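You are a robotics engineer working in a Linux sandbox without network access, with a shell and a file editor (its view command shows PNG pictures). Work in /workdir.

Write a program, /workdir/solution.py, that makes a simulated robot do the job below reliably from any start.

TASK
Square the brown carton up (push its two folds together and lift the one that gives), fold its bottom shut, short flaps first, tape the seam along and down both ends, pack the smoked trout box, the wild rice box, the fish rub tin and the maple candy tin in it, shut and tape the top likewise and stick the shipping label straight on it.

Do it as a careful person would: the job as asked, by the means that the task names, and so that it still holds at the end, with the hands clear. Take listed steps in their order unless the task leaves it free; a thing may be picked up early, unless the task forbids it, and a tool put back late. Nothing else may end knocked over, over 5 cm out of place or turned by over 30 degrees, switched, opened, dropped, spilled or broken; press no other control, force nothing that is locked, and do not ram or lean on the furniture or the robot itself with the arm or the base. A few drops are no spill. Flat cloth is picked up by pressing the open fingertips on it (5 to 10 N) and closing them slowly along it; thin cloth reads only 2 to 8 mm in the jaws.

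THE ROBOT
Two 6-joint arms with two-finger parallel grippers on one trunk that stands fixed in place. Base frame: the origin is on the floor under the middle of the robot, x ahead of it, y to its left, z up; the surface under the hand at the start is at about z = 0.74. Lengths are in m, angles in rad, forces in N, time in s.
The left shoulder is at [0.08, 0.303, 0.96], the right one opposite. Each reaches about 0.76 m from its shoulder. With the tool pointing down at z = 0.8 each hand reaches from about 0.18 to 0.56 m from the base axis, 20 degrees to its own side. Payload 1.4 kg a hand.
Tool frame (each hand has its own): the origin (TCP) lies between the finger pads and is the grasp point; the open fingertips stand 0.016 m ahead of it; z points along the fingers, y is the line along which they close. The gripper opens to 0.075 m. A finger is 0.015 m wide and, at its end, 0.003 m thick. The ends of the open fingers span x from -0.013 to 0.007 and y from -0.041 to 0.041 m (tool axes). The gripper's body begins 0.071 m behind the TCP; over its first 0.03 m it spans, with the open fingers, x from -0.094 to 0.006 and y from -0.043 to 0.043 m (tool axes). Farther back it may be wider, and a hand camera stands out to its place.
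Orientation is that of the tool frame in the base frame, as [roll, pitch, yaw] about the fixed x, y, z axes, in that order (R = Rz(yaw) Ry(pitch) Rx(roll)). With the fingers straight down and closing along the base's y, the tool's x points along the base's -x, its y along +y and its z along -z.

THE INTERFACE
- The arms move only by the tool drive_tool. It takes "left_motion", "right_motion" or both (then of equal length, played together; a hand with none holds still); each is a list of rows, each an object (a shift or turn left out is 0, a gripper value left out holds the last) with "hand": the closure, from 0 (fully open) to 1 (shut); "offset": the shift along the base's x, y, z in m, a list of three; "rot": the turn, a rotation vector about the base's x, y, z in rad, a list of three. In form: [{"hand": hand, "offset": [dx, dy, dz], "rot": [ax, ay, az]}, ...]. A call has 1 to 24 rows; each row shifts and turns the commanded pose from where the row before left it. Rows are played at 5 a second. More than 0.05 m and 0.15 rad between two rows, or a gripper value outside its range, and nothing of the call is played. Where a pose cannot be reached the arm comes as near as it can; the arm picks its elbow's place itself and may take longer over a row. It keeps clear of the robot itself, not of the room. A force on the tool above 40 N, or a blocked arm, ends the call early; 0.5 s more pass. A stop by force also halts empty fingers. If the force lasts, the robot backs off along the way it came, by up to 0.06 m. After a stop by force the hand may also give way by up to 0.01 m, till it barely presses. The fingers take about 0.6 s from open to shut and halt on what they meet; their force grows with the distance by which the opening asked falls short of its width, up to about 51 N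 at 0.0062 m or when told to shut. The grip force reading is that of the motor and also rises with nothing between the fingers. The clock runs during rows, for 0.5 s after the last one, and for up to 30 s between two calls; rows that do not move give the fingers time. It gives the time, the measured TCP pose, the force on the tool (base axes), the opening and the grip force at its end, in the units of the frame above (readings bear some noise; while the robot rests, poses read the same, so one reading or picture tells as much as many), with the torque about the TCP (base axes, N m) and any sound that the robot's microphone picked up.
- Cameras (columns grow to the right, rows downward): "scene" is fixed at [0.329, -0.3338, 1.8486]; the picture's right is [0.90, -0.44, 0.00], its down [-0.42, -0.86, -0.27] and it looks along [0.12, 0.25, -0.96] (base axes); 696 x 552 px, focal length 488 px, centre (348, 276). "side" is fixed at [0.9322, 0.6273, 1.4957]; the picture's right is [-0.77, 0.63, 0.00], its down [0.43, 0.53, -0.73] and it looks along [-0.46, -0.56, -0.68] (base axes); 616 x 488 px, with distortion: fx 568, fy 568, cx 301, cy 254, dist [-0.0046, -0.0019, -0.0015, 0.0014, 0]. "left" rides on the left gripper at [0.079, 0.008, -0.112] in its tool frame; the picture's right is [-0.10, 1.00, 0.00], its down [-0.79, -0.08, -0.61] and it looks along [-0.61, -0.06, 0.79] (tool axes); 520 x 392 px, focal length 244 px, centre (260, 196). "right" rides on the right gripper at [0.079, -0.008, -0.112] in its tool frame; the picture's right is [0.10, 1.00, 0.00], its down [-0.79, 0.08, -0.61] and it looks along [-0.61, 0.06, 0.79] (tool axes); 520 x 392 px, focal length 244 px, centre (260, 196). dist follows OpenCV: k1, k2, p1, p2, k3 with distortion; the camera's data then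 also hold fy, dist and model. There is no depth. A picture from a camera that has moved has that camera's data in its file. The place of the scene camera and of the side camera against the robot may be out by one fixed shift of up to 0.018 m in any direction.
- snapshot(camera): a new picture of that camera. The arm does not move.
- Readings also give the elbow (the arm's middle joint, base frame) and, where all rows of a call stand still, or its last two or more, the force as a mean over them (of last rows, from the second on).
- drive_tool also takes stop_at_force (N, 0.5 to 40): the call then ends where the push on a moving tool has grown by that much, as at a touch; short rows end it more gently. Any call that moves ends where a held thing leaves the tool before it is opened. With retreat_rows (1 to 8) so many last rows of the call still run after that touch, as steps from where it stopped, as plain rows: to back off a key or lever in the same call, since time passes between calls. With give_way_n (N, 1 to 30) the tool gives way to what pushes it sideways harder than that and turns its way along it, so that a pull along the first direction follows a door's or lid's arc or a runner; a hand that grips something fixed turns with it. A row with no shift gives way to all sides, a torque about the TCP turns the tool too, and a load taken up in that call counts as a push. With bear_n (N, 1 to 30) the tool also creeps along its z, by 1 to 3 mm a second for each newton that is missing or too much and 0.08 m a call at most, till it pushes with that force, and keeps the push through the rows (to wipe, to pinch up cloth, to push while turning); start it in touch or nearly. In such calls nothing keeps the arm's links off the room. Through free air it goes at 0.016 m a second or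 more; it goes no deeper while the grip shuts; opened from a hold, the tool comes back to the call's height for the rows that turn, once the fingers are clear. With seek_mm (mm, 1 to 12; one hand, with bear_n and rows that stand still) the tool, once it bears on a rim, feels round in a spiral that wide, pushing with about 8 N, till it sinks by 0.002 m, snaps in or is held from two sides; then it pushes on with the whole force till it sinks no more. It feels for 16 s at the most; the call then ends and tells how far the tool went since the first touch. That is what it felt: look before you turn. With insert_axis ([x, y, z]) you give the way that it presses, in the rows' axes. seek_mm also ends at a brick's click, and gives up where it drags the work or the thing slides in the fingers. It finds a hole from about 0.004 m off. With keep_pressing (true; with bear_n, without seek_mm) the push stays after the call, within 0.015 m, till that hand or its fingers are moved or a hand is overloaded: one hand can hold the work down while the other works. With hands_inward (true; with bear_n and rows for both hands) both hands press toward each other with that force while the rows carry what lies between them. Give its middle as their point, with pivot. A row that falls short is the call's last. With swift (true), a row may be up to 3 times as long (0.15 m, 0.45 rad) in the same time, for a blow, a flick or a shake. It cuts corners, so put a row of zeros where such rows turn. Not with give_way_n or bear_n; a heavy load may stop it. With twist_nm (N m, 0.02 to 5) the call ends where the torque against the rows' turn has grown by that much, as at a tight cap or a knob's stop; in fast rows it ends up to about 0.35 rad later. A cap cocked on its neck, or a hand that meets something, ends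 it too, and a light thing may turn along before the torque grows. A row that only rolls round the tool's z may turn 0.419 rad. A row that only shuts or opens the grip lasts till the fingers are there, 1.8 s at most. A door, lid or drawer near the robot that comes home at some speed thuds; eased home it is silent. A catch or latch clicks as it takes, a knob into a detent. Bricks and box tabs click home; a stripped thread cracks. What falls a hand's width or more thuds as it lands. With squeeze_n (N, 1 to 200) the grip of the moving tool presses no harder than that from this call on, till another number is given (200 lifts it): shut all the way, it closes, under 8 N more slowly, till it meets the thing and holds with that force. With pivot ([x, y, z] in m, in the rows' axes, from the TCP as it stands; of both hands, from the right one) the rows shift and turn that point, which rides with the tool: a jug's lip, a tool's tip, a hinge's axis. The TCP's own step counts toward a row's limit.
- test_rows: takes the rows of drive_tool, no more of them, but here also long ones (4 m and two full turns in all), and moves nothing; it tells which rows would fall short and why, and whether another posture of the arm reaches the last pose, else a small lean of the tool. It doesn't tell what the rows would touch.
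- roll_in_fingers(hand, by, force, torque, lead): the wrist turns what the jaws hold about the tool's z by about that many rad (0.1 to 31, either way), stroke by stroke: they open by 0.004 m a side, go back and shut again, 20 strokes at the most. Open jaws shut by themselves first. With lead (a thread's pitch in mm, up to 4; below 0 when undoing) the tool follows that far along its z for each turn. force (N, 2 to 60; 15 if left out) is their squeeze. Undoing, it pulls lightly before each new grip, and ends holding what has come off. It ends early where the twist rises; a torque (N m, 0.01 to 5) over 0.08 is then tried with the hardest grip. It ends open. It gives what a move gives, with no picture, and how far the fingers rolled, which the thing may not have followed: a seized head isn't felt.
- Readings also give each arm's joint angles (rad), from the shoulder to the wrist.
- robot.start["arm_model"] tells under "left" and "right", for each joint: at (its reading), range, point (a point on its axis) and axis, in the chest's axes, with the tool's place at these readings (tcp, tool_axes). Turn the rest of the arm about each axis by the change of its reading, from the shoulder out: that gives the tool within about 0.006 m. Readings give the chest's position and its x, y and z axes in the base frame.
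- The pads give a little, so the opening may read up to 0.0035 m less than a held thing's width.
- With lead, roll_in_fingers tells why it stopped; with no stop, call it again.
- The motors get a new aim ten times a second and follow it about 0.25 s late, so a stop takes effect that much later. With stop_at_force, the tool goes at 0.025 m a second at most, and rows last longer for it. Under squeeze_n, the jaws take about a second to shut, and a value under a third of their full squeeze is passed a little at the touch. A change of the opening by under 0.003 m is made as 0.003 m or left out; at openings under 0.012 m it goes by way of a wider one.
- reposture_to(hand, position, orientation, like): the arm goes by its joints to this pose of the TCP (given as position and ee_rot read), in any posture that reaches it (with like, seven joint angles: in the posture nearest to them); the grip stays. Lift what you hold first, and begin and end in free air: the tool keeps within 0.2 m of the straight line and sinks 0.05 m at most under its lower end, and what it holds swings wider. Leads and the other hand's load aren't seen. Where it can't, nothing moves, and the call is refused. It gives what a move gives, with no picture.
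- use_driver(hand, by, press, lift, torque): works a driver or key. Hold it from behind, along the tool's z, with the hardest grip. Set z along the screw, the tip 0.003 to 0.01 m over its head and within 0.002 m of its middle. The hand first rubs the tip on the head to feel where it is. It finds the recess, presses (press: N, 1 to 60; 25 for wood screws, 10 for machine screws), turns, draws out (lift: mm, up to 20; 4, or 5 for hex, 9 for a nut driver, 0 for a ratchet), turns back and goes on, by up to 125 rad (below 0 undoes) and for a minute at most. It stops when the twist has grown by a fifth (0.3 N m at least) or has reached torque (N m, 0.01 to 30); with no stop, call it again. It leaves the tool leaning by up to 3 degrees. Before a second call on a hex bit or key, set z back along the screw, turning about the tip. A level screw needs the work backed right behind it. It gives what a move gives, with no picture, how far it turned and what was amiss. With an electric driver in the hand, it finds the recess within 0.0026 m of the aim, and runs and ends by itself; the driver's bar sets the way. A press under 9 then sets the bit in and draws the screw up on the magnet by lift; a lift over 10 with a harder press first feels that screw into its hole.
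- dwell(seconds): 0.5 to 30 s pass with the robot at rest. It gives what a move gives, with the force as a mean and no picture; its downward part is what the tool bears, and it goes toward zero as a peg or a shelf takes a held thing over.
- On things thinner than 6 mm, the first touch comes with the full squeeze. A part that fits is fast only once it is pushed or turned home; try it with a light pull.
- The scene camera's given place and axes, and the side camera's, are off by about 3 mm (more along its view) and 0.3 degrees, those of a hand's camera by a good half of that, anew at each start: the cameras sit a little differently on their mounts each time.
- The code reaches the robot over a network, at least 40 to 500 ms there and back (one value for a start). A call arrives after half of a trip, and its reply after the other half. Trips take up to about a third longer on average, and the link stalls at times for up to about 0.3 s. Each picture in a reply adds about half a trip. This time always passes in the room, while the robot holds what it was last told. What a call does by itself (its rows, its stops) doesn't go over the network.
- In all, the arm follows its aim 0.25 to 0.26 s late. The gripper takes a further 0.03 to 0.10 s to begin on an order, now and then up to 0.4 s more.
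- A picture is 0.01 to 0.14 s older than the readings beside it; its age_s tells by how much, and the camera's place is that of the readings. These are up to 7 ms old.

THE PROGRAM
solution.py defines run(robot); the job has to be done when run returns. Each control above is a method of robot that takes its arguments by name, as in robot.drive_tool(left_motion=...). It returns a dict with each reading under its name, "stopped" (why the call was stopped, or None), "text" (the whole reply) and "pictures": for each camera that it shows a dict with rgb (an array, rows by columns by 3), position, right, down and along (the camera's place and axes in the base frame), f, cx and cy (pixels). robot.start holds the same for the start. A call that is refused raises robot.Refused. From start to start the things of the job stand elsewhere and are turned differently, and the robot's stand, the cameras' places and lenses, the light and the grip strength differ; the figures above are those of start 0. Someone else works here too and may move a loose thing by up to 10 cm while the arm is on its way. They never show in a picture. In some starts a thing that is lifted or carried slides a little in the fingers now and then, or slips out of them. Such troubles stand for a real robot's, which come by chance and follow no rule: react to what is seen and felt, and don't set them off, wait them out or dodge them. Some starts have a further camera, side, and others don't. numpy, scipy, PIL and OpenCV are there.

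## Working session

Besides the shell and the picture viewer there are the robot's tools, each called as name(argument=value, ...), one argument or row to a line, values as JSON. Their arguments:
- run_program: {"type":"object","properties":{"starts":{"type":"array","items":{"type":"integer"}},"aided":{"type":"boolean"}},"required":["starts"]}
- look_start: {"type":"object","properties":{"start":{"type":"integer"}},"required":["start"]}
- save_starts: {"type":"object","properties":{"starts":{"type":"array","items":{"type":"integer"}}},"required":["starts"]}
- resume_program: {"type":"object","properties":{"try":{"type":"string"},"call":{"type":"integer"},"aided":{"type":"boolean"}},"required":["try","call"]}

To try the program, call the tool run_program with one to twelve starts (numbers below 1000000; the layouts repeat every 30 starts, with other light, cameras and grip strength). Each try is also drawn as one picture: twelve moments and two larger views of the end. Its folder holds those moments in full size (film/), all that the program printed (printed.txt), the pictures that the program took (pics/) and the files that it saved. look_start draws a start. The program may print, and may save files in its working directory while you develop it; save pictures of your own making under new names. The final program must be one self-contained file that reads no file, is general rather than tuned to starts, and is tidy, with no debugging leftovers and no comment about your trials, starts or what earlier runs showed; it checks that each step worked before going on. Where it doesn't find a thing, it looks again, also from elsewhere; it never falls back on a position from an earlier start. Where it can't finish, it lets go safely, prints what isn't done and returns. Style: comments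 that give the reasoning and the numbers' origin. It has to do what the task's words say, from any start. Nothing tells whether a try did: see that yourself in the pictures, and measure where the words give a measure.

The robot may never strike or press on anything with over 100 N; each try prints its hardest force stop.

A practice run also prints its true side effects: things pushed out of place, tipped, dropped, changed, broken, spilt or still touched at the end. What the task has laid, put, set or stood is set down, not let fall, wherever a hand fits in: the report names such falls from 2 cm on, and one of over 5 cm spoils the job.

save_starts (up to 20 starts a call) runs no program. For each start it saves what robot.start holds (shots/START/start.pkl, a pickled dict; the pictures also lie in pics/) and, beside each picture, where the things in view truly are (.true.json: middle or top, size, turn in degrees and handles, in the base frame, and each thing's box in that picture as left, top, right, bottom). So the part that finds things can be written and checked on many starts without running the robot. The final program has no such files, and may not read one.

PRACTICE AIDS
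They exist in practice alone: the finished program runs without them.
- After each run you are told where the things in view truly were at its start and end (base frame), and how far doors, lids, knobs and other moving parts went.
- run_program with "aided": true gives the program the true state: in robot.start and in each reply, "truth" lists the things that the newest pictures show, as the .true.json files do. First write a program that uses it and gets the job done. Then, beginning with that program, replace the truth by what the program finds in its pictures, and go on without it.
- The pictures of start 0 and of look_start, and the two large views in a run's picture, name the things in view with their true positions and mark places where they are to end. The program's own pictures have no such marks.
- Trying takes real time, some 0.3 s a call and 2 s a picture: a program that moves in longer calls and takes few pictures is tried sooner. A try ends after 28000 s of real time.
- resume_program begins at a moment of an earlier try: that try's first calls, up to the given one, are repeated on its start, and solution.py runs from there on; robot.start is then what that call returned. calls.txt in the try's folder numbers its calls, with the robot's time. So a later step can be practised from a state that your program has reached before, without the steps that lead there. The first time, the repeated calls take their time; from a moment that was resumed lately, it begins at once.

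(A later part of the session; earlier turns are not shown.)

```bash
cd /workdir && cat parts/50_room.py parts/60_clear.py
```

```text
# ---------------------------------------------------------------- room on the table

CELL = 0.005
GRID = np.stack(np.meshgrid(np.arange(0.1, 0.9, CELL), np.arange(-0.85, 0.85, CELL), TABLE, indexing="ij"), -1)[:, :, 0]

# Where the carton is worked on: the places at which both arms reach all that each step needs.
FLAT_AT = Place(vec(0.42, 0.02, TABLE), 0)
STAND_AT = Place(vec(0.43, 0.02, TABLE), 0)
SHUT_AT = Place(vec(0.45, -0.105, TABLE), 5)
TURNED_AT = Place(vec(0.41, -0.05, TABLE), 4)
PACK_AT = Place(vec(0.40, 0.02, TABLE), 0)
GOODS_FROM_Y = 0.29  # to the right of this the left hand works low over the table

GUN_PLAN = GUN_SHAPE + [np.vstack([drum(0.018, 0, 0) + ROLLER, block(0.03, 0.035, 0, 0) + (0.09, 0.02, 0)])]
# Discs (x, y, radius) that cover the gun and the open fingers at its handle, and the hand above them.
GUN_DISCS = [(-0.05, 0, 0.014), (-0.02, 0, 0.014), (0.035, 0.028, 0.014), (0.035, -0.028, 0.014),
             (0.06, 0.03, 0.02), (*ROLL[:2], 0.056), (0.2, -0.01, 0.028), (*ROLLER[:2], 0.018)]
GUN_HAND_DISCS = [(-0.01, 0, 0.055), (0.05, 0, 0.05), (0.137, 0, 0.02), (-0.06, 0, 0.02)]


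def cells(points):
    return np.clip(np.round((points - GRID[0, 0])[..., :2] / CELL).astype(int), 0, np.subtract(GRID.shape[:2], 1))


def footprint(solids):
    mask = np.zeros(GRID.shape[:2], np.uint8)
    for solid in solids:
        cv2.fillConvexPoly(mask, cv2.convexHull(cells(solid)[:, ::-1].astype(np.int32)), 1)
    return mask > 0


def gaps_to(mask):
    """Each cell's distance from a mask; below zero inside it."""
    return (ndimage.distance_transform_edt(~mask) - ndimage.distance_transform_edt(mask)) * CELL


def room(gaps, p, heading, discs):
    """The least gap that discs leave when placed at p, or at each of many points p."""
    R = turn(Z, heading)
    return np.min([gaps[tuple(np.moveaxis(cells(p + R @ vec(x, y, 0)), -1, 0))] - r for x, y, r in discs], 0)


class Bench:
    """The table's extent, what stands fixed on it, and where the loose things were last seen."""

    def __init__(self, views, flat, gun, goods):
        self.flat, self.gun, self.goods = flat, gun, goods
        self.gun_home = gun
        votes = 0
        for view in views:
            # From afar a hand camera would take the blue wall behind the table's edge for table.
            near = np.linalg.norm(GRID - view.p, axis=-1) < 0.6
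            votes += sample(Colours(view).table, view.project(GRID)) * (near if view.hand else 2)
        bare = ndimage.binary_opening(votes >= 2, iterations=2)
        patches, _ = ndimage.label(bare)
        top = footprint([GRID[patches == np.argmax(np.bincount(patches[bare]))]])
        loose = footprint(put(FLAT_SHAPE, flat) + put(GUN_PLAN, gun) + self.solids_of_goods())
        self.fixed = ndimage.binary_opening(top & ~bare & (gaps_to(loose) > 0.025), iterations=3)
        self.inside = gaps_to(~top)

    def solids_of_goods(self, but=None):
        return [put(shape_of(good), place)[0] for good, place in self.goods.items() if good is not but]

    def gaps(self, solids):
        return gaps_to(self.fixed | footprint(solids))

    def flat_moves(self):
        """The slides that take the flat carton to its place: (from, to, heading of the two hands).

        The hands stay left and right of it, within 50 degrees, so a large turn goes in parts.
        """
        place, moves = self.flat, []
        while not moves or abs(place.heading) > 1e-6:
            hands = wrap(place.heading, 90)
            heading = wrap(place.heading + np.clip(-place.heading, -50 - hands, 50 - hands))
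            p = FLAT_AT.p
            if abs(heading) > 1e-6:  # keep its corners' circle clear, and its middle on the table
                choices = FLAT_AT.p + np.outer(np.arange(-0.1, 0.06, 0.01), X)
                spare = np.minimum(room(self.gaps([]), choices, 0, [(0, 0, math.hypot(*FLAT_HALF))]),
                                   room(self.inside, choices, 0, [(0, 0, 0.12)]))
                p = choices[np.argmax(spare)]
            moves.append((place, Place(p, heading), hands))
            place = moves[-1][1]
        return moves

    def flat_sweep(self):
        """What the flat carton, and the fingers at its edges, pass over on those slides."""
        solids = []
        for start, end, hands in self.flat_moves():
            half = half_between_hands(start, hands)
            for f in np.linspace(0, 1, 9):
                p, change = start.p + (end.p - start.p) * f, wrap(end.heading - start.heading) * f
                solids += put(FLAT_SHAPE, Place(p, start.heading + change))
                solids += put([block(0.04, half + 0.045, 0, 0)], Place(p, hands + change))
        return solids

    def gun_stand(self, arm):
        """Where to lay the gun so that it is out of the way and can be held from either end.

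        Taping needs the hand turned half round from how it first reaches the gun. The wrist has
        both turns only when the gun lies across the arm.
        """
        at_work = put(shut(TABLE), SHUT_AT)
        low, high = self.gaps(self.flat_sweep() + at_work), gaps_to(footprint(at_work))
        high = np.minimum(high, GRID[..., 0] - PLATE_EDGE + 0.015)
        points = GRID[:90:2, 20:160:2].reshape(-1, 3)
        choices = []
        for heading in range(-120, -39, 5):
            spare = np.min([room(low, points, heading, GUN_DISCS),
                            room(high, points, heading, GUN_HAND_DISCS) - 0.005,
                            room(self.inside, points, heading, [(*GUN_MASS[:2], 0.02), (*ROLLER[:2], -0.01)])], 0)
            # More than 25 mm of room gains nothing; then nearer to the seam's start is better.
            merit = np.minimum(spare, 0.025) - 0.02 * np.linalg.norm(points - (0.27, -0.25, TABLE), axis=1)
            choices += [(m, Place(p, heading)) for m, p in zip(merit, points) if m > -0.01]
        for _, place in sorted(choices, key=lambda choice: -choice[0]):
            holds = [gun_hold(place, taping) for taping in (False, True)]
            if min(arm.margin(p + Z * lift, R) for p, R in holds for lift in (0, 0.1)) > 0.06:
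                return place
        raise Failed("there is no room to lay the gun ready")


def half_between_hands(flat, hands):
    """From the flat carton's middle to the edges that hands of this heading push on."""
    return FLAT_HALF[1] if abs(wrap(flat.heading - hands, 180)) < 45 else FLAT_HALF[0]


def gun_hold(place, taping, pitch=12):
    """The tool on the gun's handle, as near to the heavy roll as the fingers' shape allows."""
    p = at_height(place.p, GUN_AXIS + 0.002)
    if taping:
        return p + ahead(place.heading) * TAPING_GRIP, down(place.heading + 180)
    return p + ahead(place.heading) * 0.03, down(place.heading, pitch)


TAPING_GRIP = 0.055
GUN_MASS, GUN_WEIGHT = vec(0.115, 0.005, 0), 4.2  # from how far the arm sags under it

# How a good is held: the tool's yaw against the good's heading, its pitch, and how far the TCP is
# short of the good's middle and under its top.
Hold = namedtuple("Hold", "yaw pitch short sink")

# In the carton the camera's stalk rests over a flap's edge, so the TCP gets no lower than 0.802.
# The goods are therefore held by their very top, and the boxes by their near end, far end down.
PACKING_HOLDS = {TROUT: (12, 0.04, -0.005), RICE: (0, 0.035, -0.001), FISH_RUB: (4, 0, -0.005), MAPLE: (4, 0, -0.005)}


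def holds_of(good, place, packing):
    """The ways to hold a good, each with a cost for being less sure."""
    if is_tin(good):
        yaws = [(yaw - place.heading, abs(yaw) / 30) for yaw in range(-90, 91, 10)]
    else:  # closing on a box turns it into line
        yaws = [(end + off, abs(off)) for end in (0, 180) for off in ([0] if packing else (0, -12, 12, -25, 25, -35, 35))]
    if packing:
        return [(Hold(yaw, *PACKING_HOLDS[good]), cost) for yaw, cost in yaws]
    return [(Hold(yaw, pitch, short, 0.004), cost + pitch / 4 + short * 200) for yaw, cost in yaws
            for pitch in range(0, 59, 4) for short in ([0] if is_tin(good) else (0, 0.015, 0.03))]


def tool_on(good, place, hold):
    yaw = place.heading + hold.yaw
    return at_height(place.p - ahead(place.heading + round(hold.yaw / 180) * 180) * hold.short,
                     TABLE + good.height - hold.sink), down(yaw, hold.pitch)


def room_for_hold(arm, gaps, good, place, hold):
    """The least gap around the open fingers and a low camera; -1 if out of the arm's reach."""
    p, R = tool_on(good, place, hold)
    camera = p + R @ CAMERA
    if arm.margin(p, R) < 0.04 or camera[2] < TABLE + 0.022:
        return -1
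    discs = [(x, y, 0.008) for x in (-0.01, 0.015) for y in (-0.042, 0.042)]
    if camera[2] < TABLE + 0.065:
        discs.append((-norm((camera - p)[:2]), 0, 0.02))
    return room(gaps, p, place.heading + hold.yaw, discs)


def best_hold(arm, bench, good, place, packing):
    gaps = bench.gaps(bench.solids_of_goods(but=good))
    rated = [(min(spare, 0.01) * 1000 - cost, hold) for hold, cost in holds_of(good, place, packing)
             for spare in [room_for_hold(arm, gaps, good, place, hold)] if spare > (0.002 if packing else -0.006)]
    return max(rated, key=lambda pair: pair[0])[1] if rated else None


def discs_of(good):
    reach = (good.length - good.width) / 2
    return [(x, 0, good.width * (0.5 if is_tin(good) else 0.6)) for x in (-reach, 0, reach)]


def spot_for(arm, bench, good, hold, keep_out):
    """A free place, beyond keep_out, that this hold reaches and from which the good can be packed."""
    others = bench.gaps(bench.solids_of_goods(but=good))
    zone = np.minimum(keep_out, bench.inside)
    points = GRID[::2, ::2].reshape(-1, 3)
    points = points[np.linalg.norm((points - shoulder("left"))[:, :2], axis=1) < 0.5]
    choices = []
    for heading in (0, 30, -30, 60):
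        # 25 mm beside a good leave room for an open finger.
        spare = np.minimum(room(zone, points, heading, discs_of(good)) + 0.02, room(others, points, heading, discs_of(good)))
        merit = np.minimum(spare, 0.04) - 0.02 * np.linalg.norm(points - (0.4, 0.36, TABLE), axis=1) - abs(heading) * 2e-5
        choices += [(m, Place(p, heading)) for m, s, p in zip(merit, spare, points) if s > 0.025]
    for _, place in sorted(choices, key=lambda choice: -choice[0]):
        holds = (hold._replace(yaw=0), Hold(0, *PACKING_HOLDS[good]))
        # With 15 mm of reach to spare, as it will not come down just there.
        farther = Place(place.p + unit(at_height(place.p - shoulder("left"), 0)) * 0.015, place.heading)
        if min(room_for_hold(arm, others, good, at, h) for h in holds for at in (place, farther)) > 0.003:
            return place
    raise Failed(f"there is no room to set the {good.name} aside")


# ---------------------------------------------------------------- making room

def survey(rig):
    """Calibrate, and find the things of the job and the free parts of the table."""
    views = calibrate(rig)
    view = rig.look()
    flat = find(rig, "carton", spot_flat, "left", [FLAT_AT.p], view)
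    gun = find(rig, "tape gun", spot_gun, "right", view=view)
    goods = {good: find(rig, good.name, lambda v: spot_good(v, good), "left", view=view) for good in GOODS}
    return Bench(views, flat, gun, goods)


def take_gun(rig, bench, taping, goal=None):
    """Grip the gun and lift it. With a goal, in a way that can also lay it there."""
    arm = rig.right
    for _ in range(4):
        rig.park("right")
        bench.gun = find(rig, "tape gun", spot_gun, "right", [bench.gun.p])
        pitch = max(range(12, 41, 4), key=lambda pitch: min(
            0.15, *(arm.margin(*gun_hold(at, taping, pitch)) for at in (bench.gun, goal or bench.gun))))
        p, R = gun_hold(bench.gun, taping, pitch)
        rig.travel(right=arm.swing(arm.raised(p + Z * 0.17, R, closure(0.055))) + [arm.raised(p + Z * 0.07, R)])
        rig.settle("right")
        if still_there(rig, GUN_SHAPE, bench.gun, "right") and rig.reach(right=Way(p, R)):
            rig.move(right=Way(grip=1))
            if has_gun(rig):
                arm.carry(at_height(bench.gun.p, GUN_AXIS) + turn(Z, bench.gun.heading) @ GUN_MASS, GUN_WEIGHT)
                arm.origin = (p, R)
                rig.move(right=[arm.raised(p + Z * 0.04, R), arm.raised(p + Z * 0.14, R)], step=0.02)
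                if has_gun(rig):
                    return pitch
            let_go(rig, "right", 0.055)
        rig.move(right=arm.rise(0.95))
    raise Failed("the tape gun could not be taken")


def has_gun(rig):
    return 0.017 < rig.right.opening < 0.028  # its handle is 0.024 wide, and the pads give


def let_go(rig, hand, opening):
    """Take the weight off the arm first, or it would spring up as the fingers open."""
    arm = rig.arms[hand]
    arm.load, arm.contact, arm.origin = (ZERO, 0.0), FINGERTIPS, None
    rig.move(**{hand: Way(push=ZERO)})
    rig.move(**{hand: Way(grip=closure(opening))})


def set_down(rig, hand, p, R, opening, over=0.14):
    """Bring what the hand holds over the pose p, R, lower it there, let go and withdraw."""
    arm = rig.arms[hand]
    rig.move(**{hand: [arm.raised(p + Z * over, R), arm.raised(p + Z * 0.03, R)]})
    rig.settle(hand)
    rig.move(**{hand: Way(p - Z * 0.002, R)}, step=0.012)
    let_go(rig, hand, opening)
    rig.move(**{hand: [arm.raised(p + Z * 0.05, R), arm.raised(p + Z * 0.17, R)]})


def move_gun(rig, bench, goal):
    for _ in range(3):
        pitch = take_gun(rig, bench, False, goal)
        set_down(rig, "right", *gun_hold(goal, False, pitch), 0.055)
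        rig.park("right")
        bench.gun = find(rig, "tape gun", spot_gun, "right", [goal.p])
        if norm(bench.gun.p - goal.p) < 0.02 and abs(wrap(bench.gun.heading - goal.heading)) < 8:
            return
    raise Failed("the tape gun could not be laid in its place")


def lay_gun_ready(rig, bench):
    bench.stand = bench.gun_stand(rig.right)
    move_gun(rig, bench, bench.stand)


def look_at_goods(rig, bench):
    rig.park(*SIDE)
    view = rig.look()
    for good, last in bench.goods.items():
        bench.goods[good] = find(rig, good.name, lambda v: spot_good(v, good), "left", [last.p], view)


def take_good(rig, bench, good, hold):
    """Grip the good where it was last seen and lift it; say whether that worked."""
    arm, place = rig.left, bench.goods[good]
    p, R = tool_on(good, place, hold)
    over = p - R[:, 2] * 0.05 + Z * 0.03
    rig.travel(left=arm.swing(arm.raised(at_height(over, 0.95), R, 0)) + [arm.raised(over, R)])
    rig.settle("left")
    if (still_there(rig, shape_of(good), place, "left")
            and rig.reach(left=[arm.raised(p - R[:, 2] * 0.02 + Z * 0.015, R), Way(p, R)])):
        rig.move(left=Way(grip=1))
        if has_good(rig, good):
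            arm.carry(place.p, 1.0)  # each weighs about 4 oz
            arm.origin = (p, R)
            rig.move(left=[arm.raised(over, R), arm.raised(at_height(over, 0.88), R)], step=0.02)
            if has_good(rig, good):
                return True
        let_go(rig, "left", 0.075)
    rig.move(left=arm.rise(0.95))
    return False


def has_good(rig, good):
    return -0.006 < rig.left.opening - good.width < 0.003


def set_goods_aside(rig, bench, keep_out):
    """Move each good that is in the way, or that cannot be packed from where it lies."""
    for _ in range(14):
        look_at_goods(rig, bench)
        awkward = [good for good, place in bench.goods.items()
                   if room(keep_out, place.p, place.heading, discs_of(good)) < -0.005
                   or not best_hold(rig.left, bench, good, place, True)]
        if not awkward:
            return
        # The nearest first: a steep hand reaching past them would touch them with its camera.
        awkward.sort(key=lambda good: norm(bench.goods[good].p - shoulder("left")))
        holds = [(good, best_hold(rig.left, bench, good, bench.goods[good], False)) for good in awkward]
        good, hold = next((pair for pair in holds if pair[1]), holds[0])
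        if not hold:
            raise Failed(f"the {good.name} is out of reach")
        goal = spot_for(rig.left, bench, good, hold, keep_out)
        if take_good(rig, bench, good, hold):
            set_down(rig, "left", *tool_on(good, goal, hold._replace(yaw=0)), 0.075, over=0.1)
            bench.goods[good] = goal
    raise Failed("the goods could not be set aside")


def clear_table(rig, bench):
    set_goods_aside(rig, bench, np.minimum(gaps_to(footprint(bench.flat_sweep())) - 0.01, GRID[..., 1] - GOODS_FROM_Y))


def at_edges(rig, middle, heading, half, forward_by, up=0.0, push=0.0):
    """Both hands' shut fingers upright at opposite edges. Their tips stay just off the table."""
    ways = {}
    for hand, side in SIDE.items():
        out = ahead(heading + 90) * side
        p = middle + ahead(heading) * forward_by + out * half + Z * (0.004 + up)
        R = down(heading, 0, -8 * side)
        R = rig.arms[hand].leaned(tip_at(p, R), R)
        ways[hand] = Way(tip_at(p, R, 0.002), R, 1, -out * push)
    return ways


def together(*steps):
    return {hand: [ways[hand] for ways in steps] for hand in SIDE}


def slide_flat(rig, start, end, hands):
    """Clamp the flat carton between the fingertips, too lightly to open it, and slide it."""
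    half, change = half_between_hands(start, hands) + 0.003, wrap(end.heading - start.heading)
    # The hands' cameras point at the robot, so the fingers keep 0.3 m from it as far as they can.
    nearest = min(start.p[0] - half * abs(ahead(hands)[1]), end.p[0] - half * abs(ahead(hands + change)[1]))
    forward_by = np.clip(0.3 - nearest, 0, 0.08)

    def fingers(f, gap=0.0, up=0.0, push=0.0):
        return at_edges(rig, start.p + (end.p - start.p) * f, hands + change * f, half + gap, forward_by, up, push)

    above = fingers(0, 0.015, 0.15)
    rig.travel(**{hand: rig.arms[hand].swing(above[hand]) for hand in SIDE})
    rig.move(**fingers(0, 0.015, 0.015))
    rig.settle(*SIDE)
    if still_there(rig, FLAT_SHAPE, start):
        rig.move(**together(fingers(0, 0.012), fingers(0), fingers(0, push=2), fingers(0, push=4)), step=0.005)
        rig.move(**together(*(fingers(f, push=4) for f in np.linspace(0, 1, 7)[1:])), step=0.012, swivel=0.06)
        rig.move(**together(fingers(1), fingers(1, 0.012, 0.01)), step=0.01)
    rig.travel(**{hand: arm.rise(0.92) for hand, arm in rig.arms.items()})


def place_flat(rig, bench):
    for _ in range(7):
        rig.park(*SIDE)
        bench.flat = find(rig, "carton", spot_flat, "left", [bench.flat.p])
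        if norm(bench.flat.p - FLAT_AT.p) < 0.02 and abs(bench.flat.heading) < 5:
            return
        slide_flat(rig, *bench.flat_moves()[0])
    raise Failed("the flat carton could not be slid into place")
```

```bash
cd /workdir && cat parts/70_erect.py parts/75_flaps.py
```

```text
# ---------------------------------------------------------------- squaring up

class Box:
    """Points across a carton (away from the robot), along it (to the left) and above a height."""

    def __init__(self, place, height):
        self.origin, self.heading = at_height(place.p, height), place.heading
        self.across, self.along = ahead(place.heading), ahead(place.heading + 90)

    def at(self, across=0.0, along=0.0, up=0.0):
        return self.origin + self.across * across + self.along * along + Z * up


def open_folds(rig, flat, opening):
    """Push the folds together and swing the right one up and over; say whether the carton opened.

    Flat, the walls are at dead centre, and only a push at the height of the right fold's crease
    has leverage. So that hand has one fingertip on the table and the other, a little open, at the
    crease. The short wall under that fold turns about the end of the long wall that stays down.
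    """
    box, H = Box(flat, TABLE), turn(Z, flat.heading)
    left_R, right_R, bear = H @ down(10, 8, -32), H @ down(-10, 8, 25), -2 * Z
    crease = (opening + 0.006) * math.sin(math.radians(25))

    def stop(back=0.0, up=0.0, push=0.0):
        return Way(tip_at(box.at(0, FLAT_HALF[1] + 0.003 + back, up), left_R, 0.002), left_R, 1,
                   ZERO if up else bear - box.along * push)

    def lifter(angle, radius, push=0.0, lift=0.0, up=0.0):
        p = box.at(0, HALF_W - HALF_L, crease + up) - turn(box.across, -angle) @ box.along * radius
        return Way(tip_at(p, right_R, 0.002, opening / 2 + 0.003), right_R, closure(opening), box.along * push + Z * lift)

    rig.travel(left=rig.left.swing(stop(0.014, 0.14)), right=rig.right.swing(lifter(0, 0.175, up=0.14)))
    rig.move(left=stop(0.008, 0.018), right=lifter(0, 0.172, up=0.018))
    rig.settle(*SIDE)
    opened = False
    if still_there(rig, FLAT_SHAPE, flat):
        # A leaning fingertip judders when it slides on the table. So both close in above it, and
        # the right one brings the carton up to the left one.
        rig.move(left=[stop(0.003, 0.004), stop(0.001, 0.001), stop(0.001), stop(0.001), stop(0.001, push=1), stop(push=6)],
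                 right=[lifter(0, 0.167, up=0.004), lifter(0, 0.163, up=0.001), lifter(0, 0.161, 0, -1),
                        lifter(0, 0.159, 1, -1), lifter(0, 0.159, 3, -1), lifter(0, 0.161, 6, -1)], step=0.004)
        for angle, push in ((6, 8), (7, 13), (7, 20), (15, 9), (35, 7), (50, 6)):
            if push < 20 or rig.right.lag()[2] < 0.006:  # no harder, once the fold rises by itself
                rig.move(left=stop(push=push), right=lifter(angle, 0.161 if angle < 40 else 0.158, push, 0.6 + 0.06 * push), step=0.01)
        # Tilted as one plate, it would hold the hands 0.04 m farther apart.
        opened = (rig.left.lag() - rig.right.lag()) @ box.along < 0.012
        if not opened:
            rig.move(left=[stop(push=3), stop()], right=[lifter(10, 0.165, 2), lifter(0, 0.175, up=0.005)], step=0.015)
    if opened:
        for angle, radius, push in ((60, 0.155, 5), (80, 0.15, 3.5), (100, 0.148, 3)):
            rig.move(left=stop(push=push), right=lifter(angle, radius, push, 0.5), step=0.012)
        rig.move(right=lifter(106, 0.15, 3, -3), step=0.01)
    rig.move(left=[stop(0.012, 0.004), stop(0.05, 0.06), stop(0.14, 0.18)])
    if opened:
        # A crease keeps 0.6 of the angle it is held at, so go on to the walls' limit of 135.
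        rig.move(right=[lifter(angle, 0.155, 2.5, -4) for angle in (120, 133)], step=0.012, hold=28)
        rig.move(right=[lifter(120, 0.158, 1.5, -2), lifter(105, 0.16, 1, -1), lifter(90, 0.16), lifter(75, 0.162),
                        lifter(60, 0.2), lifter(60, 0.24)], step=0.015)
    rig.move(right=rig.right.rise(0.97))
    return opened


def see_lying(rig, guess):
    """The opened carton's place and the slant of its short walls; no place if it fell flat again."""
    rig.park(*SIDE)
    place, (slant,), match = fit_carton(rig.look(), lying_tube, guess, (80,), (12,))
    return place if match > 0.7 and slant > 60 else None, slant


def square_up(rig, bench):
    for opening in (0.015, 0.015, 0.010, 0.020, 0.012):
        place_flat(rig, bench)
        if open_folds(rig, bench.flat, opening):
            bench.carton, _ = see_lying(rig, Place(bench.flat.p + ahead(bench.flat.heading + 90) * HALF_W, bench.flat.heading))
            if bench.carton:
                return
    raise Failed("the carton did not open")


def stand_up(rig, bench):
    """Pinch the upper flap at the near end and lift that end, while the far end slides in under it."""
    arm = rig.right

    def hand(foot, heading, tilt, bend, back=0.0):
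        """foot is the middle of the lower far edge; the flap is bent up from the table by bend."""
        H = turn(Z, heading)
        hinge = turn(Y, tilt) @ vec(-WALL - FLAP, -0.03, 2 * HALF_W + 0.002)
        R = H @ turn(Y, bend) @ frame(ahead(45), ahead(-45))
        return Way(foot + H @ (hinge - turn(Y, bend) @ X * 0.055) - R[:, 2] * back, R)

    for _ in range(3):
        tube, slant = see_lying(rig, bench.carton)
        if not tube:
            raise Failed("the carton did not stay open")
        start = tube.p + ahead(tube.heading) * FLAT_HALF[0]
        ready = hand(start, tube.heading, 0, 28, 0.06)
        rig.travel(right=arm.swing(Way(ready.p + vec(0, -0.03, 0.09), ready.R, 0)) + [ready])
        rig.settle("right")
        if still_there(rig, lying_tube(slant), tube):
            rig.move(right=hand(start, tube.heading, 0, 28), step=0.015)
            rig.move(right=Way(grip=1))
            if has_card(arm):
                break
            rig.move(right=[Way(grip=0), ready])
        rig.move(right=arm.rise(1.02))
    else:
        raise Failed("the carton's flap could not be pinched")
    end = STAND_AT.p - X * HALF_W + Y * 0.015
    # Share of the foot's way, tilt, bend and lift. The lift at 68 lets the foot come all the way.
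    for f, tilt, bend, up in ((0.1, 12, 40, 0), (0.25, 25, 52, 0), (0.45, 40, 66, 0), (0.7, 55, 78, 0.002),
                              (1, 68, 85, 0.008), (1, 68, 85, 0), (1, 76, 85, -0.001), (1, 84, 86, -0.001), (1, 90, 87, -0.001)):
        rig.move(right=hand(start + (end - start) * f + Z * up, tube.heading * (1 - f), tilt, bend), step=0.02, swivel=0.08)
    rig.move(right=Way(grip=0.5))
    rig.move(right=hand(end, 0, 90, 87, 0.08))
    rig.travel(right=arm.raised(arm.p + vec(0, -0.08, 0.03), arm.R))
    bench.carton = STAND_AT


def has_card(arm):
    return 0.0012 < arm.opening < 0.007


# ---------------------------------------------------------------- folding the flaps

# Heights of the long flaps' hinges: bottom up on its top flaps, and upright on its taped bottom.
RIM_UPSIDE_DOWN = TABLE + FLAP + WALL + 0.0005
RIM_UPRIGHT = TABLE + WALL + 0.0015
CARD = 0.003


class Flap:
    """A flap and the hand that works it. Angles count from upright, inwards."""

    def __init__(self, box, name, hand, pitch, shift=0.0):
        self.box, self.short = box, name in SIDE
        self.inward = ahead(box.heading + {"left": -90, "right": 90, "near": 0, "far": 180}[name])
        self.axis = np.cross(Z, self.inward)
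        if self.short:  # these hinge one thickness lower, to lie under the long ones
            self.hinge, self.R = box.at(up=-CARD) - self.inward * HALF_L, down(box.heading, pitch)
        else:
            self.hinge = box.at(along=shift) - self.inward * HALF_W
            self.R = down(box.heading - 90 * SIDE[hand], pitch)

    def pinch(self, grip, up=0.0, angle=0.0, skew=0.0):
        Q = turn(self.axis, angle)
        return Way(self.hinge + Q @ Z * 0.063 + Z * up, turn(Z, skew) @ Q @ self.R, grip, ZERO)

    def push(self, angle, lean, radius, force=0.0, up=0.0, opening=0.055):
        """The outer finger's pad on the flap. The other finger must be far enough off to let it turn."""
        Q, R = turn(self.axis, angle), turn(self.axis, -lean) @ self.R
        normal = Q @ self.inward
        p = tip_at(self.hinge + Q @ Z * radius - normal * CARD + Z * up, R, y=-np.sign(R[:, 1] @ self.inward) * opening / 2)
        if not self.short:
            normal = turn(self.axis, min(angle + 5, 90)) @ self.inward
        return Way(p, R, closure(opening), normal * force)

    def under(self, arm):
        """The flap's angle as the outer finger on it shows it, and that finger's distance from the hinge."""
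        p, R = arm.pose()
        pad = p + R @ vec(0, -np.sign(R[:, 1] @ self.inward) * arm.opening / 2, 0.016) - self.hinge
        inward = pad @ self.inward + CARD
        return math.degrees(math.atan2(inward, pad[2])), math.hypot(inward, pad[2])

    def astride(self, up, opening, outside, press=0.0):
        """Astride the wall, the outer pad that far outside the hinge."""
        R = down(self.box.heading, 10)
        p = self.hinge + self.inward * (opening / 2 - outside) + Z * up - self.box.across * 0.018
        return Way(tip_at(p, R), R, closure(opening), -Z * press)


def see_open(rig, guess, rim, angles=(0, 0, 0, 0), least=0.55):
    """The standing carton's place, and its short walls' turn out of square. Angles are as in standing()."""
    place, extras, match = fit_carton(rig.look(), lambda *e: standing(rim, e[:4], e[4]), guess,
                                      (*angles, 0), (5, 5, 5, 5, 8))
    if match < least:
        raise Failed("the carton does not stand open")
    return place, extras[4]


def carry_by_flaps(rig, bench, rim, goal):
    """Pinch both short flaps and draw the carton to the goal. That squares its walls, too.

    The fingers close in line with the flaps and turn them square afterwards: turned beforehand,
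    they would slide along the flaps and swing the long walls round instead.
    """
    def pinches(place, skew, grip, up=0.0):
        box = Box(place, rim)
        return {hand: Flap(box, hand, hand, pitch).pinch(grip, up, skew=skew) for hand, pitch in (("left", 30), ("right", 20))}

    for _ in range(3):
        rig.park(*SIDE)
        seen = place, skew = see_open(rig, bench.carton, rim)
        above = pinches(*seen, 0.2, 0.09)
        rig.travel(**{hand: arm.swing(arm.raised(*above[hand][:3])) for hand, arm in rig.arms.items()})
        rig.move(**pinches(*seen, 0.2, 0.045))
        rig.settle(*SIDE)
        if still_there(rig, standing(rim, (0,) * 4, skew), place):
            rig.move(**pinches(*seen, 0.2), step=0.02)
            rig.move(**pinches(*seen, 1))
            if all(map(has_card, rig.arms.values())):
                over = -0.1 * skew  # the creases spring back by about that much
                rig.move(**pinches(goal, over, 1, 0.003), step=0.015, swivel=0.05)
                rig.move(**pinches(goal, over, 1))
                rig.settle(*SIDE)
                bench.carton = goal
                return
            rig.move(**pinches(*seen, 0.2))
        rig.move(**{hand: arm.rise(rim + 0.15) for hand, arm in rig.arms.items()})
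    raise Failed("the short flaps could not be pinched")


# Angle, the hand's lean, the pad's distance from the hinge, and the force that the crease needs.
SHORT_FOLD = ((0, 5, 0.062, 0), (15, 10, 0.062, 1.5), (30, 14, 0.062, 2.5), (45, 18, 0.062, 3), (60, 20, 0.062, 3),
              (75, 20, 0.062, 3), (90, 20, 0.06, 3), (105, 18, 0.058, 3.5), (120, 12, 0.056, 4))


def fold_short_flaps(rig, box):
    """From the pinch of both. Ends with the left hand holding its flap down, astride the near one.

    A long flap jams on a short one that stands up at all, and a flap springs back to 0.6 of the
    angle it was held at. There is one hand to hold a short flap down, so the other flap is folded
    to 155 degrees, by squeezing it against its wall, and then stays under the rim.
    """
    left, right = Flap(box, "left", "left", 30), Flap(box, "right", "right", 20)

    def back_off(arm, flap, up):
        return [flap.push(100, 15, 0.056), flap.push(80, 15, 0.056), arm.raised(*flap.push(70, 10, 0.058, up=up)[:3])]

    rig.move(left=left.pinch(1, angle=-6), right=right.push(*SHORT_FOLD[0]))
    rig.move(right=[right.push(*row) for row in SHORT_FOLD], step=0.012, hold=8)
    rig.move(right=back_off(rig.right, right, 0.03) + [right.astride(0.045, 0.075, 0.014)], step=0.02)
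    rig.settle("right")
    rig.move(right=right.astride(-0.0415, 0.075, 0.014, 3), step=0.015)
    rig.move(right=[right.astride(-0.0415, opening, outside, 2) for opening, outside
                    in ((0.06, 0.011), (0.045, 0.008), (0.033, 0.005), (0.0235, 0.003))], step=0.005)

    R = down(box.heading - 90, 55)

    def hold(up, outside, press=0.0, back=0.0):
        p = box.at(-HALF_W - 0.004 - outside + 0.035 / 2, 0.068 + back, up)
        return Way(tip_at(p, R, 0.002), R, closure(0.035), -Z * press)

    rig.move(left=left.push(*SHORT_FOLD[0]))
    rig.move(left=[left.push(*row) for row in (*SHORT_FOLD, (130, 8, 0.056, 4.5))], step=0.012, hold=15)
    rig.move(left=back_off(rig.left, left, 0.07) + [hold(0.1, 0.012, back=0.06)], step=0.025)
    rig.settle("left")
    rig.move(left=[hold(0.045, 0.012), hold(0.02, 0.008), hold(-0.006, 0.004, 4), hold(-0.006, 0, 4)], step=0.012)
    rig.move(right=[right.astride(-0.04, 0.045, 0.008), right.astride(-0.035, 0.07, 0.014), right.astride(0.03, 0.07, 0.014),
                    rig.right.raised(*right.astride(0.1, 0.07, 0.014)[:3])], step=0.02)


def see_while_held(rig, bench, rim, near, far):
    """The carton slides a little under each fold. The left arm hides up to half of it."""
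    rig.park("right")
    bench.carton, _ = see_open(rig, bench.carton, rim, (near, far, 95, 95), least=0.25)
    return Box(bench.carton, rim)


class LongFlap(Flap):
    """A long crease yields at 0.42 N m, from 35 degrees on. Pressed flat, it rests at 54."""

    REST = 54
    ANGLES = (0, 8, 15, 25, 40, 60, 75, 90)

    def __init__(self, box, name):
        if name == "far":
            super().__init__(box, name, "right", 50)
            self.hand, self.opening = "right", 0.05
            self.leans, self.forces = (-30, -28, -26, -23, -18, -9, -4, 0), (0, 3.5, 5, 6.3, 7.3, 7.3, 7.3, 9)
        else:  # it needs more at first, while it rubs over the left short flap
            super().__init__(box, name, "left", 45, 0.04)
            self.hand, self.opening = "left", 0.06
            self.leans, self.forces = (5, 8, 10, 14, 22, 25, 25, 25), (0, 4, 7, 9, 9, 8, 8, 10)

    def pad(self, angle, force=0.0, up=0.0):
        return self.push(angle, np.interp(angle, self.ANGLES, self.leans), 0.062, force, up, self.opening)

    def press_over(self, rig, rest, with_counter):
        """Push it flat from the angle at which it rests, and return the angle at which it then rests.

        The push keeps 15 degrees ahead of the flap. With a fixed plan the soft arm would run the
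        finger off the edge where the crease is weak, and down to the hinge where it is strong.
        """
        arm, angle, extra = rig.arms[self.hand], rest - 7, 0.0
        for _ in range(13):
            goal = max(angle + 15, 8) if angle < 65 else 90
            rig.move(**with_counter(self.pad(goal, np.interp(goal, self.ANGLES, self.forces) + extra)), step=0.012)
            angle, radius = self.under(arm)
            if radius > FLAP + 0.002 or angle > min(goal + 22, 100):  # the finger is off the flap
                break
            if goal == 90 and angle > 68:
                rig.move(**{self.hand: Way()}, hold=10)  # a crease takes 2 s to keep its angle
                for way in (self.pad(70, 4), self.pad(50), self.pad(50, up=0.03)):
                    rig.move(**with_counter(way), step=0.015)
                return self.REST
            rest = max(rest, 0.4 * angle)
            extra = np.clip(extra + np.clip((goal - angle) / 8, -1, 1), -1.5, 3.5)
        rig.move(**with_counter(Way(arm.pose()[0], push=ZERO)))
        return rest


def fold_far_flap(rig, box, rest):
    """The right hand pushes it down while the left one keeps the carton from sliding.

    The push aims a little towards the other hand's hold, so that the pair of forces does not
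    turn the carton.
    """
    far = LongFlap(box, "far")

    def with_counter(way):
        push = way.push - box.along * 0.3 * (way.push @ box.across)
        return {"left": Way(push=-4 * Z - 0.8 * at_height(push, 0)), "right": way._replace(push=push)}

    rig.travel(right=rig.right.swing(far.pad(rest - 21, up=0.06)))
    rig.settle("right")
    rig.move(right=[far.pad(rest - 21), far.pad(rest - 4)], step=0.02)
    rest = far.press_over(rig, rest, with_counter)
    rig.move(right=Way(at_height(rig.right.p, box.origin[2] + 0.135)), step=0.02)
    return rest


def fold_near_flap(rig, box, rest):
    """The left hand pushes it down, against the right hand's fingers behind the far wall."""
    near, hook_R = LongFlap(box, "near"), turn(box.along, -22) @ down(box.heading + 90, 45)

    def hook(across, up, push=ZERO):
        return Way(tip_at(box.at(across, -0.02, up), hook_R), hook_R, 1, push)

    def with_counter(way):
        level_part = way.push @ box.across
        aside, counter = -box.along * 0.3 * level_part, 0.85 * level_part + 0.5
        return {"left": way._replace(push=way.push + aside),
                "right": hook(0.1, -0.015, -counter * (box.across + 0.7 * Z) - 0.3 * aside)}

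    rig.travel(right=rig.right.swing(hook(0.08, 0.11)))
    rig.move(right=[hook(0.115, 0.03), hook(0.115, -0.015), hook(0.1, -0.015)], step=0.02)
    if rig.left.p[2] > box.origin[2] + FLAP:  # no longer astride the flap
        rig.move(left=[near.pad(rest - 20, up=0.07), near.pad(rest - 20)], step=0.02)
    rig.move(left=near.pad(rest - 6), step=0.015)
    rest = near.press_over(rig, rest, with_counter)
    rig.move(left=Way(at_height(rig.left.p, box.origin[2] + 0.135)), right=[hook(0.115, 0), hook(0.09, 0.1)], step=0.02)
    return rest


def hold_seam(rig, box):
    """Both long flaps rest at 54 degrees, 0.03 m apart: a fingertip of the left hand goes on each."""
    R = down(box.heading - 90, 40)

    def press(up, force=0.0):
        return Way(tip_at(box.at(0, 0.065, up), R, 0.002), R, closure(0.055), -Z * force)

    rig.move(left=[press(0.11), press(0.075)])
    rig.settle("left")
    rig.move(left=[press(0.04), press(0.025, 8), press(0.012, 14), press(CARD, 18)], step=0.01, hold=3)
    if rig.left.lag()[2] > 0.012:
        raise Failed("the long flaps did not lie flat")


def fold_shut(rig, bench, rim):
    carry_by_flaps(rig, bench, rim, SHUT_AT)
    fold_short_flaps(rig, Box(bench.carton, rim))
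    near, far = 0, -4
    for _ in range(6):
        box = see_while_held(rig, bench, rim, near, far)
        if far != LongFlap.REST:
            far = fold_far_flap(rig, box, far)
        elif near != LongFlap.REST:
            near = fold_near_flap(rig, box, near)
        else:
            return hold_seam(rig, box)
    raise Failed("a long flap could not be folded")
```

```bash
cd /workdir && cat parts/80_tape.py parts/85_pack.py parts/88_label.py parts/90_run.py
```

```text
# ---------------------------------------------------------------- taping

ROLLER_RADIUS = 0.012
END_WALL = HALF_L + CARD + ROLLER_RADIUS  # the roller's axis, when it is on an end wall
LEFT_WAITS = Way(vec(0.44, 0.42, 1.1), down(-10, 45), 1, ZERO)  # over the goods, clear of the gun


def see_shut(rig, guess, top):
    place, _, match = fit_carton(rig.look(), lambda: shut(top), guess)
    if match < 0.3:
        raise Failed("the shut carton is not to be seen")
    return place


def gun_at(box, along, up, slope, forward_push=0.0, up_push=0.0):
    """The roller's axis over the seam; the handle leads it, rising from the level by slope."""
    to_roller = -turn(box.across, slope) @ box.along
    gun = frame(-box.across, to_roller)
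    return Way(box.at(0, along, up) + gun @ (vec(TAPING_GRIP, 0, 0.002) - ROLLER), gun @ down(180), None,
               box.along * forward_push + Z * up_push)


def fingertip(box, across, along, up, press=0.0):
    """The left hand's shut fingers on the top, leaning well away from the right hand."""
    R = down(-10, 28, -22)
    return Way(tip_at(box.at(across, along, up), R), R, 1, -Z * press)


def fingertip_way_in(box):
    return [LEFT_WAITS, Way(box.at(0, 0.22, 0.21), down(-10, 45, -10)), Way(box.at(0, 0.04, 0.15), down(-10, 42, -18))]


def lay_tape(rig, box):
    """Up the right end, along the seam and down the left end. Tape sticks under 4 N and more."""
    def roll(*pose, aside=0.0):
        way = gun_at(box, *pose)
        rig.move(right=way._replace(push=way.push + box.across * aside), step=0.012, swivel=0.07)

    # The left hand's press on the seam keeps the carton from sliding under the first pushes.
    roll(-END_WALL - 0.022, -0.062, 93)
    rig.settle("right")
    roll(-END_WALL, -0.062, 93)
    for up in (-0.062, -0.035, -0.012):
        roll(-END_WALL, up, 93, 7, aside=-1.5)
    # Pressed, the roller would not climb the edge; lifted over it, it draws the tape tight there.
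    roll(-END_WALL, 0, 86, 1, 1)
    roll(-0.118, 0.02, 80)
    roll(-0.095, 0.018, 75)
    for along in (-0.095, -0.07, -0.04):
        roll(along, ROLLER_RADIUS, 75, 0.5, -9)
    # That much tape holds the flaps. The handle sinks as it goes: upright, the blade would cut.
    p = rig.left.p
    rig.move(left=[Way(push=ZERO), Way(p + box.along * 0.02 + Z * 0.015), Way(p + box.along * 0.14 + Z * 0.05), LEFT_WAITS])
    roll(0.028, ROLLER_RADIUS, 58, 0.5, -8)
    roll(0.092, ROLLER_RADIUS, 35, 0.5, -6.5)
    roll(0.112, 0.016, 25, 0.5)
    roll(END_WALL + 0.012, 0.011, 3)
    roll(END_WALL + 0.012, -0.03, 3)
    rig.move(left=fingertip_way_in(box) + [fingertip(box, 0, 0.01, 0.03)], step=0.035)
    rig.settle("left")
    rig.move(left=[fingertip(box, 0, 0.01, 0), fingertip(box, 0, 0.01, 0, 12)], step=0.012)
    roll(END_WALL, -0.03, 3)
    roll(END_WALL, -0.03, 3, -6.5)
    roll(END_WALL, -0.064, 3, -6.5, -1)
    roll(END_WALL + 0.003, -0.064, 3)
    rig.move(left=[fingertip(box, 0, 0.01, 0)] + fingertip_way_in(box)[::-1], step=0.035)
    # Drawn straight off the wall, the tape runs over the blade and parts within 0.1 m.
    rig.heard = ""
    for along, slope in ((0.008, 30), (0.023, 55), (0.063, 55), (0.113, 55)):
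        roll(END_WALL + along, -0.062, slope)
    if "snap" not in rig.heard:
        raise Failed("the tape was not cut")


def tape_seam(rig, bench, rim):
    """With the left hand on the seam."""
    rig.park("right")
    bench.carton = see_shut(rig, bench.carton, rim + CARD)
    box, level_box = Box(bench.carton, rim + CARD), Box(bench.carton, 0.9)
    beside = gun_at(level_box, -0.33, 0, 60)
    take_gun(rig, bench, True)
    rig.right.contact = down(180).T @ (ROLLER - X * TAPING_GRIP)
    rig.move(right=[beside, gun_at(level_box, -0.18, -0.04, 93)], swivel=0.1)
    lay_tape(rig, box)
    rig.move(right=[gun_at(level_box, 0.2, 0, 60), gun_at(level_box, 0.1, 0.045, 70), gun_at(level_box, 0, 0.05, 75),
                    gun_at(level_box, -0.22, 0.04, 75), beside], step=0.035, swivel=0.1)
    set_down(rig, "right", *gun_hold(bench.stand, True), 0.055, over=0.16)
    bench.gun = bench.stand


def shut_bottom(rig, bench):
    fold_shut(rig, bench, RIM_UPSIDE_DOWN)


def tape_bottom(rig, bench):
    tape_seam(rig, bench, RIM_UPSIDE_DOWN)


def shut_top(rig, bench):
    fold_shut(rig, bench, RIM_UPRIGHT)


def tape_top(rig, bench):
    tape_seam(rig, bench, RIM_UPRIGHT)


# ---------------------------------------------------------------- turning over and packing

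def turn_over(rig, bench):
    """Clamp the end walls between the hands, lift, and roll the left wrist by half a turn.

    The left hand's two fingertips drive the carton; the right's shut tips are its other bearing.
    """
    def clamp(place, height, roll, push=0.0, gap=0.0):
        box = Box(place, height)
        axis = turn(box.across, 3) @ box.along
        left_R = turn(axis, roll) @ frame(-axis, -Z)
        right_R = level(place.heading + 82, 22, 80)
        half = HALF_L + CARD + gap
        return {"left": Way(tip_at(box.origin + axis * half, left_R), left_R, closure(0.045), -axis * push),
                "right": Way(tip_at(box.origin - axis * half, right_R, 0.002), right_R, 1, axis * push)}

    # The lower fingertip is just on the wall. Lifted to `high`, the flaps swing clear of the table.
    held, high = RIM_UPSIDE_DOWN - WALL + 0.034, 0.905
    for _ in range(3):
        rig.park(*SIDE)
        start = see_shut(rig, bench.carton, RIM_UPSIDE_DOWN + CARD)
        above = clamp(start, held + 0.1, -90, gap=0.04)
        rig.travel(**{hand: arm.swing(arm.raised(*above[hand][:3])) for hand, arm in rig.arms.items()})
        rig.move(**clamp(start, held, -90, gap=0.025))
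        rig.settle(*SIDE)
        if still_there(rig, shut(RIM_UPSIDE_DOWN), start):
            break
        rig.move(**{hand: arm.rise(0.98) for hand, arm in rig.arms.items()})
    else:
        raise Failed("the carton does not stay put")
    rig.move(**together(clamp(start, held, -90), clamp(start, held, -90, 8)), step=0.01)
    rig.move(**clamp(start, high, -90, 8), step=0.015)
    for f in (0.25, 0.5, 0.75, 1):
        place = Place(start.p + (TURNED_AT.p - start.p) * f, start.heading + (TURNED_AT.heading - start.heading) * f)
        rig.move(**clamp(place, high, -90 + 180 * f, 8), swivel=0.1)
    low = TABLE + RIM_UPSIDE_DOWN + CARD - held
    rig.move(**clamp(TURNED_AT, low + 0.015, 90, 8), step=0.015)
    rig.move(**clamp(TURNED_AT, low - 0.008, 90, 8), step=0.008)
    rig.move(**together(clamp(TURNED_AT, low - 0.004, 90), clamp(TURNED_AT, low, 90, gap=0.03)), step=0.012)
    rig.move(**{hand: arm.rise(1.0) for hand, arm in rig.arms.items()})
    bench.carton = TURNED_AT


# Across, along, the TCP's height, the tool's yaw against the carton, and its roll. The right short
# flap will be folded deep inside, so that end stays empty. The boxes lie across the middle, rice on
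# trout, and the tins stand at the left end, where the hand leans away from the long walls.
PLACES_INSIDE = {TROUT: (-0.042, 0, 0.804, 0, 0), RICE: (-0.04, 0, 0.816, 0, 0),
                 FISH_RUB: (-0.035, 0.066, 0.802, -90, -10), MAPLE: (0.035, 0.066, 0.802, -90, 10)}


def put_inside(rig, box, good):
    arm = rig.left
    across, along, height, yaw, roll = PLACES_INSIDE[good]
    p, R = at_height(box.at(across, along), height), down(box.heading + yaw, 0, roll)
    # Carried level, as it was taken, so that its far end clears the flaps.
    over = arm.raised(at_height(p, 0.98), down(box.heading + yaw, PACKING_HOLDS[good][0], roll))
    rig.move(left=[arm.rise(0.98), over], step=0.04, swivel=0.14)
    rig.settle("left")
    if not has_good(rig, good):
        let_go(rig, "left", 0.075)
        return False
    rig.move(left=[arm.raised(at_height(p, 0.92), R), arm.raised(at_height(p, 0.87), R)], step=0.02)
    rig.settle("left")
    rig.move(left=[Way(p + Z * 0.02, R), Way(p, R)], step=0.012)
    let_go(rig, "left", good.width + 0.013)
    rig.move(left=[arm.raised(at_height(p, 0.88), R), over])
    return True


def pack(rig, bench):
    carry_by_flaps(rig, bench, RIM_UPRIGHT, PACK_AT)
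    rig.move(left=Way(grip=0.5), right=Way(grip=0.5))
    rig.move(**{hand: arm.rise(1.0) for hand, arm in rig.arms.items()})
    rig.park(*SIDE)
    for good in GOODS:
        for _ in range(4):
            set_goods_aside(rig, bench, GRID[..., 1] - GOODS_FROM_Y + 0.05)
            bench.carton, _ = see_open(rig, bench.carton, RIM_UPRIGHT)
            hold = best_hold(rig.left, bench, good, bench.goods[good], True)
            if take_good(rig, bench, good, hold) and put_inside(rig, Box(bench.carton, RIM_UPRIGHT), good):
                del bench.goods[good]
                break
        else:
            raise Failed(f"the {good.name} could not be packed")


# ---------------------------------------------------------------- the label

def label_tool(p, heading, dip):
    """Fingertips at p, one over the other, pointing along the heading; the camera is to their left."""
    R = frame(turn(ahead(heading + 90), dip) @ ahead(heading), ahead(heading + 90))
    return Way(tip_at(p, R), R)


def take_label(rig):
    """Pinch the end that stands 24 mm out of the feeder, as flatly as the arm can, and draw it off."""
    arm = rig.right
    for _ in range(3):
        rig.park("right")
        label = find(rig, "shipping label", spot_label, "right")
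        along = ahead(label.heading)
        end = at_height(label.p, LABEL_HEIGHT) - along * 0.038
        dip = max(range(40, 71, 5), key=lambda dip: min(0.1, arm.margin(*label_tool(end, label.heading, dip)[:2])))
        p, R = label_tool(end, label.heading, dip)[:2]
        ready = p - R[:, 2] * 0.06
        rig.travel(right=arm.swing(arm.raised(ready + Z * 0.08, R, closure(0.04))) + [arm.raised(ready, R)])
        rig.settle("right")
        seen = spot_label(rig.look("right"))
        if not seen or norm(seen.p - label.p) < 0.012:
            rig.move(right=Way(p, R), step=0.012)
            rig.settle("right")
            # Its glue side sticks to the lower finger, so the hand rises as that finger comes in.
            rig.move(right=[Way(p + Z * up, R, grip) for up, grip in ((0.004, 0.7), (0.008, 0.85), (0.012, 1))], hold=3)
            rig.move(right=[arm.raised(p - along * back + Z * up, R) for back, up in ((0.02, 0.025), (0.03, 0.06), (0.03, 0.14))], step=0.012)
            return
        rig.move(right=arm.rise(0.98))
    raise Failed("the shipping label could not be taken")


def stick_label(rig, bench):
    """On the near flap, along the seam, as the leaflet shows it."""
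    top = RIM_UPRIGHT + CARD
    rig.park(*SIDE)
    bench.carton = see_shut(rig, bench.carton, top)
    box, across = Box(bench.carton, top), -0.034

    def held(along, up, dip=25):
        return label_tool(box.at(across, along, up), box.heading + 90, dip)

    take_label(rig)
    rig.travel(right=rig.right.swing(held(-0.1, 0.13, 35), held(-0.04, 0.09)))
    rig.settle("right")
    # Its free end lands first. The lower finger's rib keeps the held end 15 mm up.
    rig.move(right=[held(-0.035, 0.06), held(-0.04, 0.045), held(-0.045, 0.03), held(-0.048, 0.015)], step=0.008)
    rig.move(left=rig.left.swing(LEFT_WAITS) + fingertip_way_in(box) + [fingertip(box, across, 0.025, 0.03)], step=0.035)
    rig.settle("left")
    rig.move(left=[fingertip(box, across, 0.025, 0), fingertip(box, across, 0.025, 0, 8)], step=0.012)
    rig.move(right=Way(grip=closure(0.011)))
    rig.move(right=[held(-0.06, 0.014), held(-0.09, 0.016), held(-0.12, 0.03)], step=0.008)
    rig.travel(right=rig.right.rise(0.98))
    rig.park("right")
    for along in (0.0, -0.025, -0.048, 0.048):
        rig.move(left=[Way(push=ZERO), Way(rig.left.p + Z * 0.015), fingertip(box, across, along, 0.015),
                       fingertip(box, across, along, 0), fingertip(box, across, along, 0, 6)], step=0.015, hold=2)
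    rig.move(left=[Way(push=ZERO)] + fingertip_way_in(box)[::-1], step=0.035)


def put_gun_back(rig, bench):
    """The carton now stands near where the gun lay, so it is first pushed to the left."""
    top = RIM_UPRIGHT + CARD
    rig.park(*SIDE)
    box = Box(see_shut(rig, bench.carton, top), TABLE + 0.05)
    R = down(box.heading + 90, 30)
    way = max(solid[:, 1].max() for solid in put(GUN_PLAN, bench.gun_home)) + 0.05 + HALF_L - box.origin[1]

    def pusher(along, up=0.0):
        return Way(tip_at(box.at(0, -HALF_L - 0.012 + along, up), R), R, 0)

    if way > 0:
        rig.travel(right=rig.right.swing(pusher(-0.03, 0.16)) + [pusher(-0.03)])
        rig.move(right=pusher(way + 0.02), step=0.012)
        rig.move(right=[pusher(way - 0.02), rig.right.raised(*pusher(way - 0.04, 0.16)[:2])])
    move_gun(rig, bench, bench.gun_home)


# ---------------------------------------------------------------- the job

STEPS = (("lay the tape gun ready", lay_gun_ready), ("make room", clear_table),
         ("square the carton up", square_up), ("stand it bottom up", stand_up),
         ("fold its bottom shut", shut_bottom), ("tape its bottom", tape_bottom),
         ("turn it upright", turn_over), ("pack the goods", pack),
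         ("fold its top shut", shut_top), ("tape its top", tape_top),
         ("stick the label on", stick_label), ("put the tape gun back", put_gun_back))


def withdraw(rig):
    """Set down what a hand still carries where it was taken, and bring both hands clear."""
    for hand, arm in rig.arms.items():
        try:
            if arm.origin:
                rig.move(**{hand: arm.rise(1.05)})
                set_down(rig, hand, *arm.origin, 0.075)
            else:
                let_go(rig, hand, max(arm.opening, 0.03))
                rig.move(**{hand: arm.rise(1.05)})
            rig.park(hand)
        except Failed as trouble:
            print(f"The {hand} hand could not be brought clear: {trouble}.")


def run(robot):
    rig, done = Rig(robot), 0
    try:
        bench = survey(rig)
        for _, step in STEPS:
            step(rig, bench)
            done += 1
        rig.park(*SIDE)
        print("The carton is packed, taped and labelled.")
    except Failed as trouble:
        print(f"Stopped because {trouble}. Not done: {'; '.join(name for name, _ in STEPS[done:])}.")
        withdraw(rig)
```

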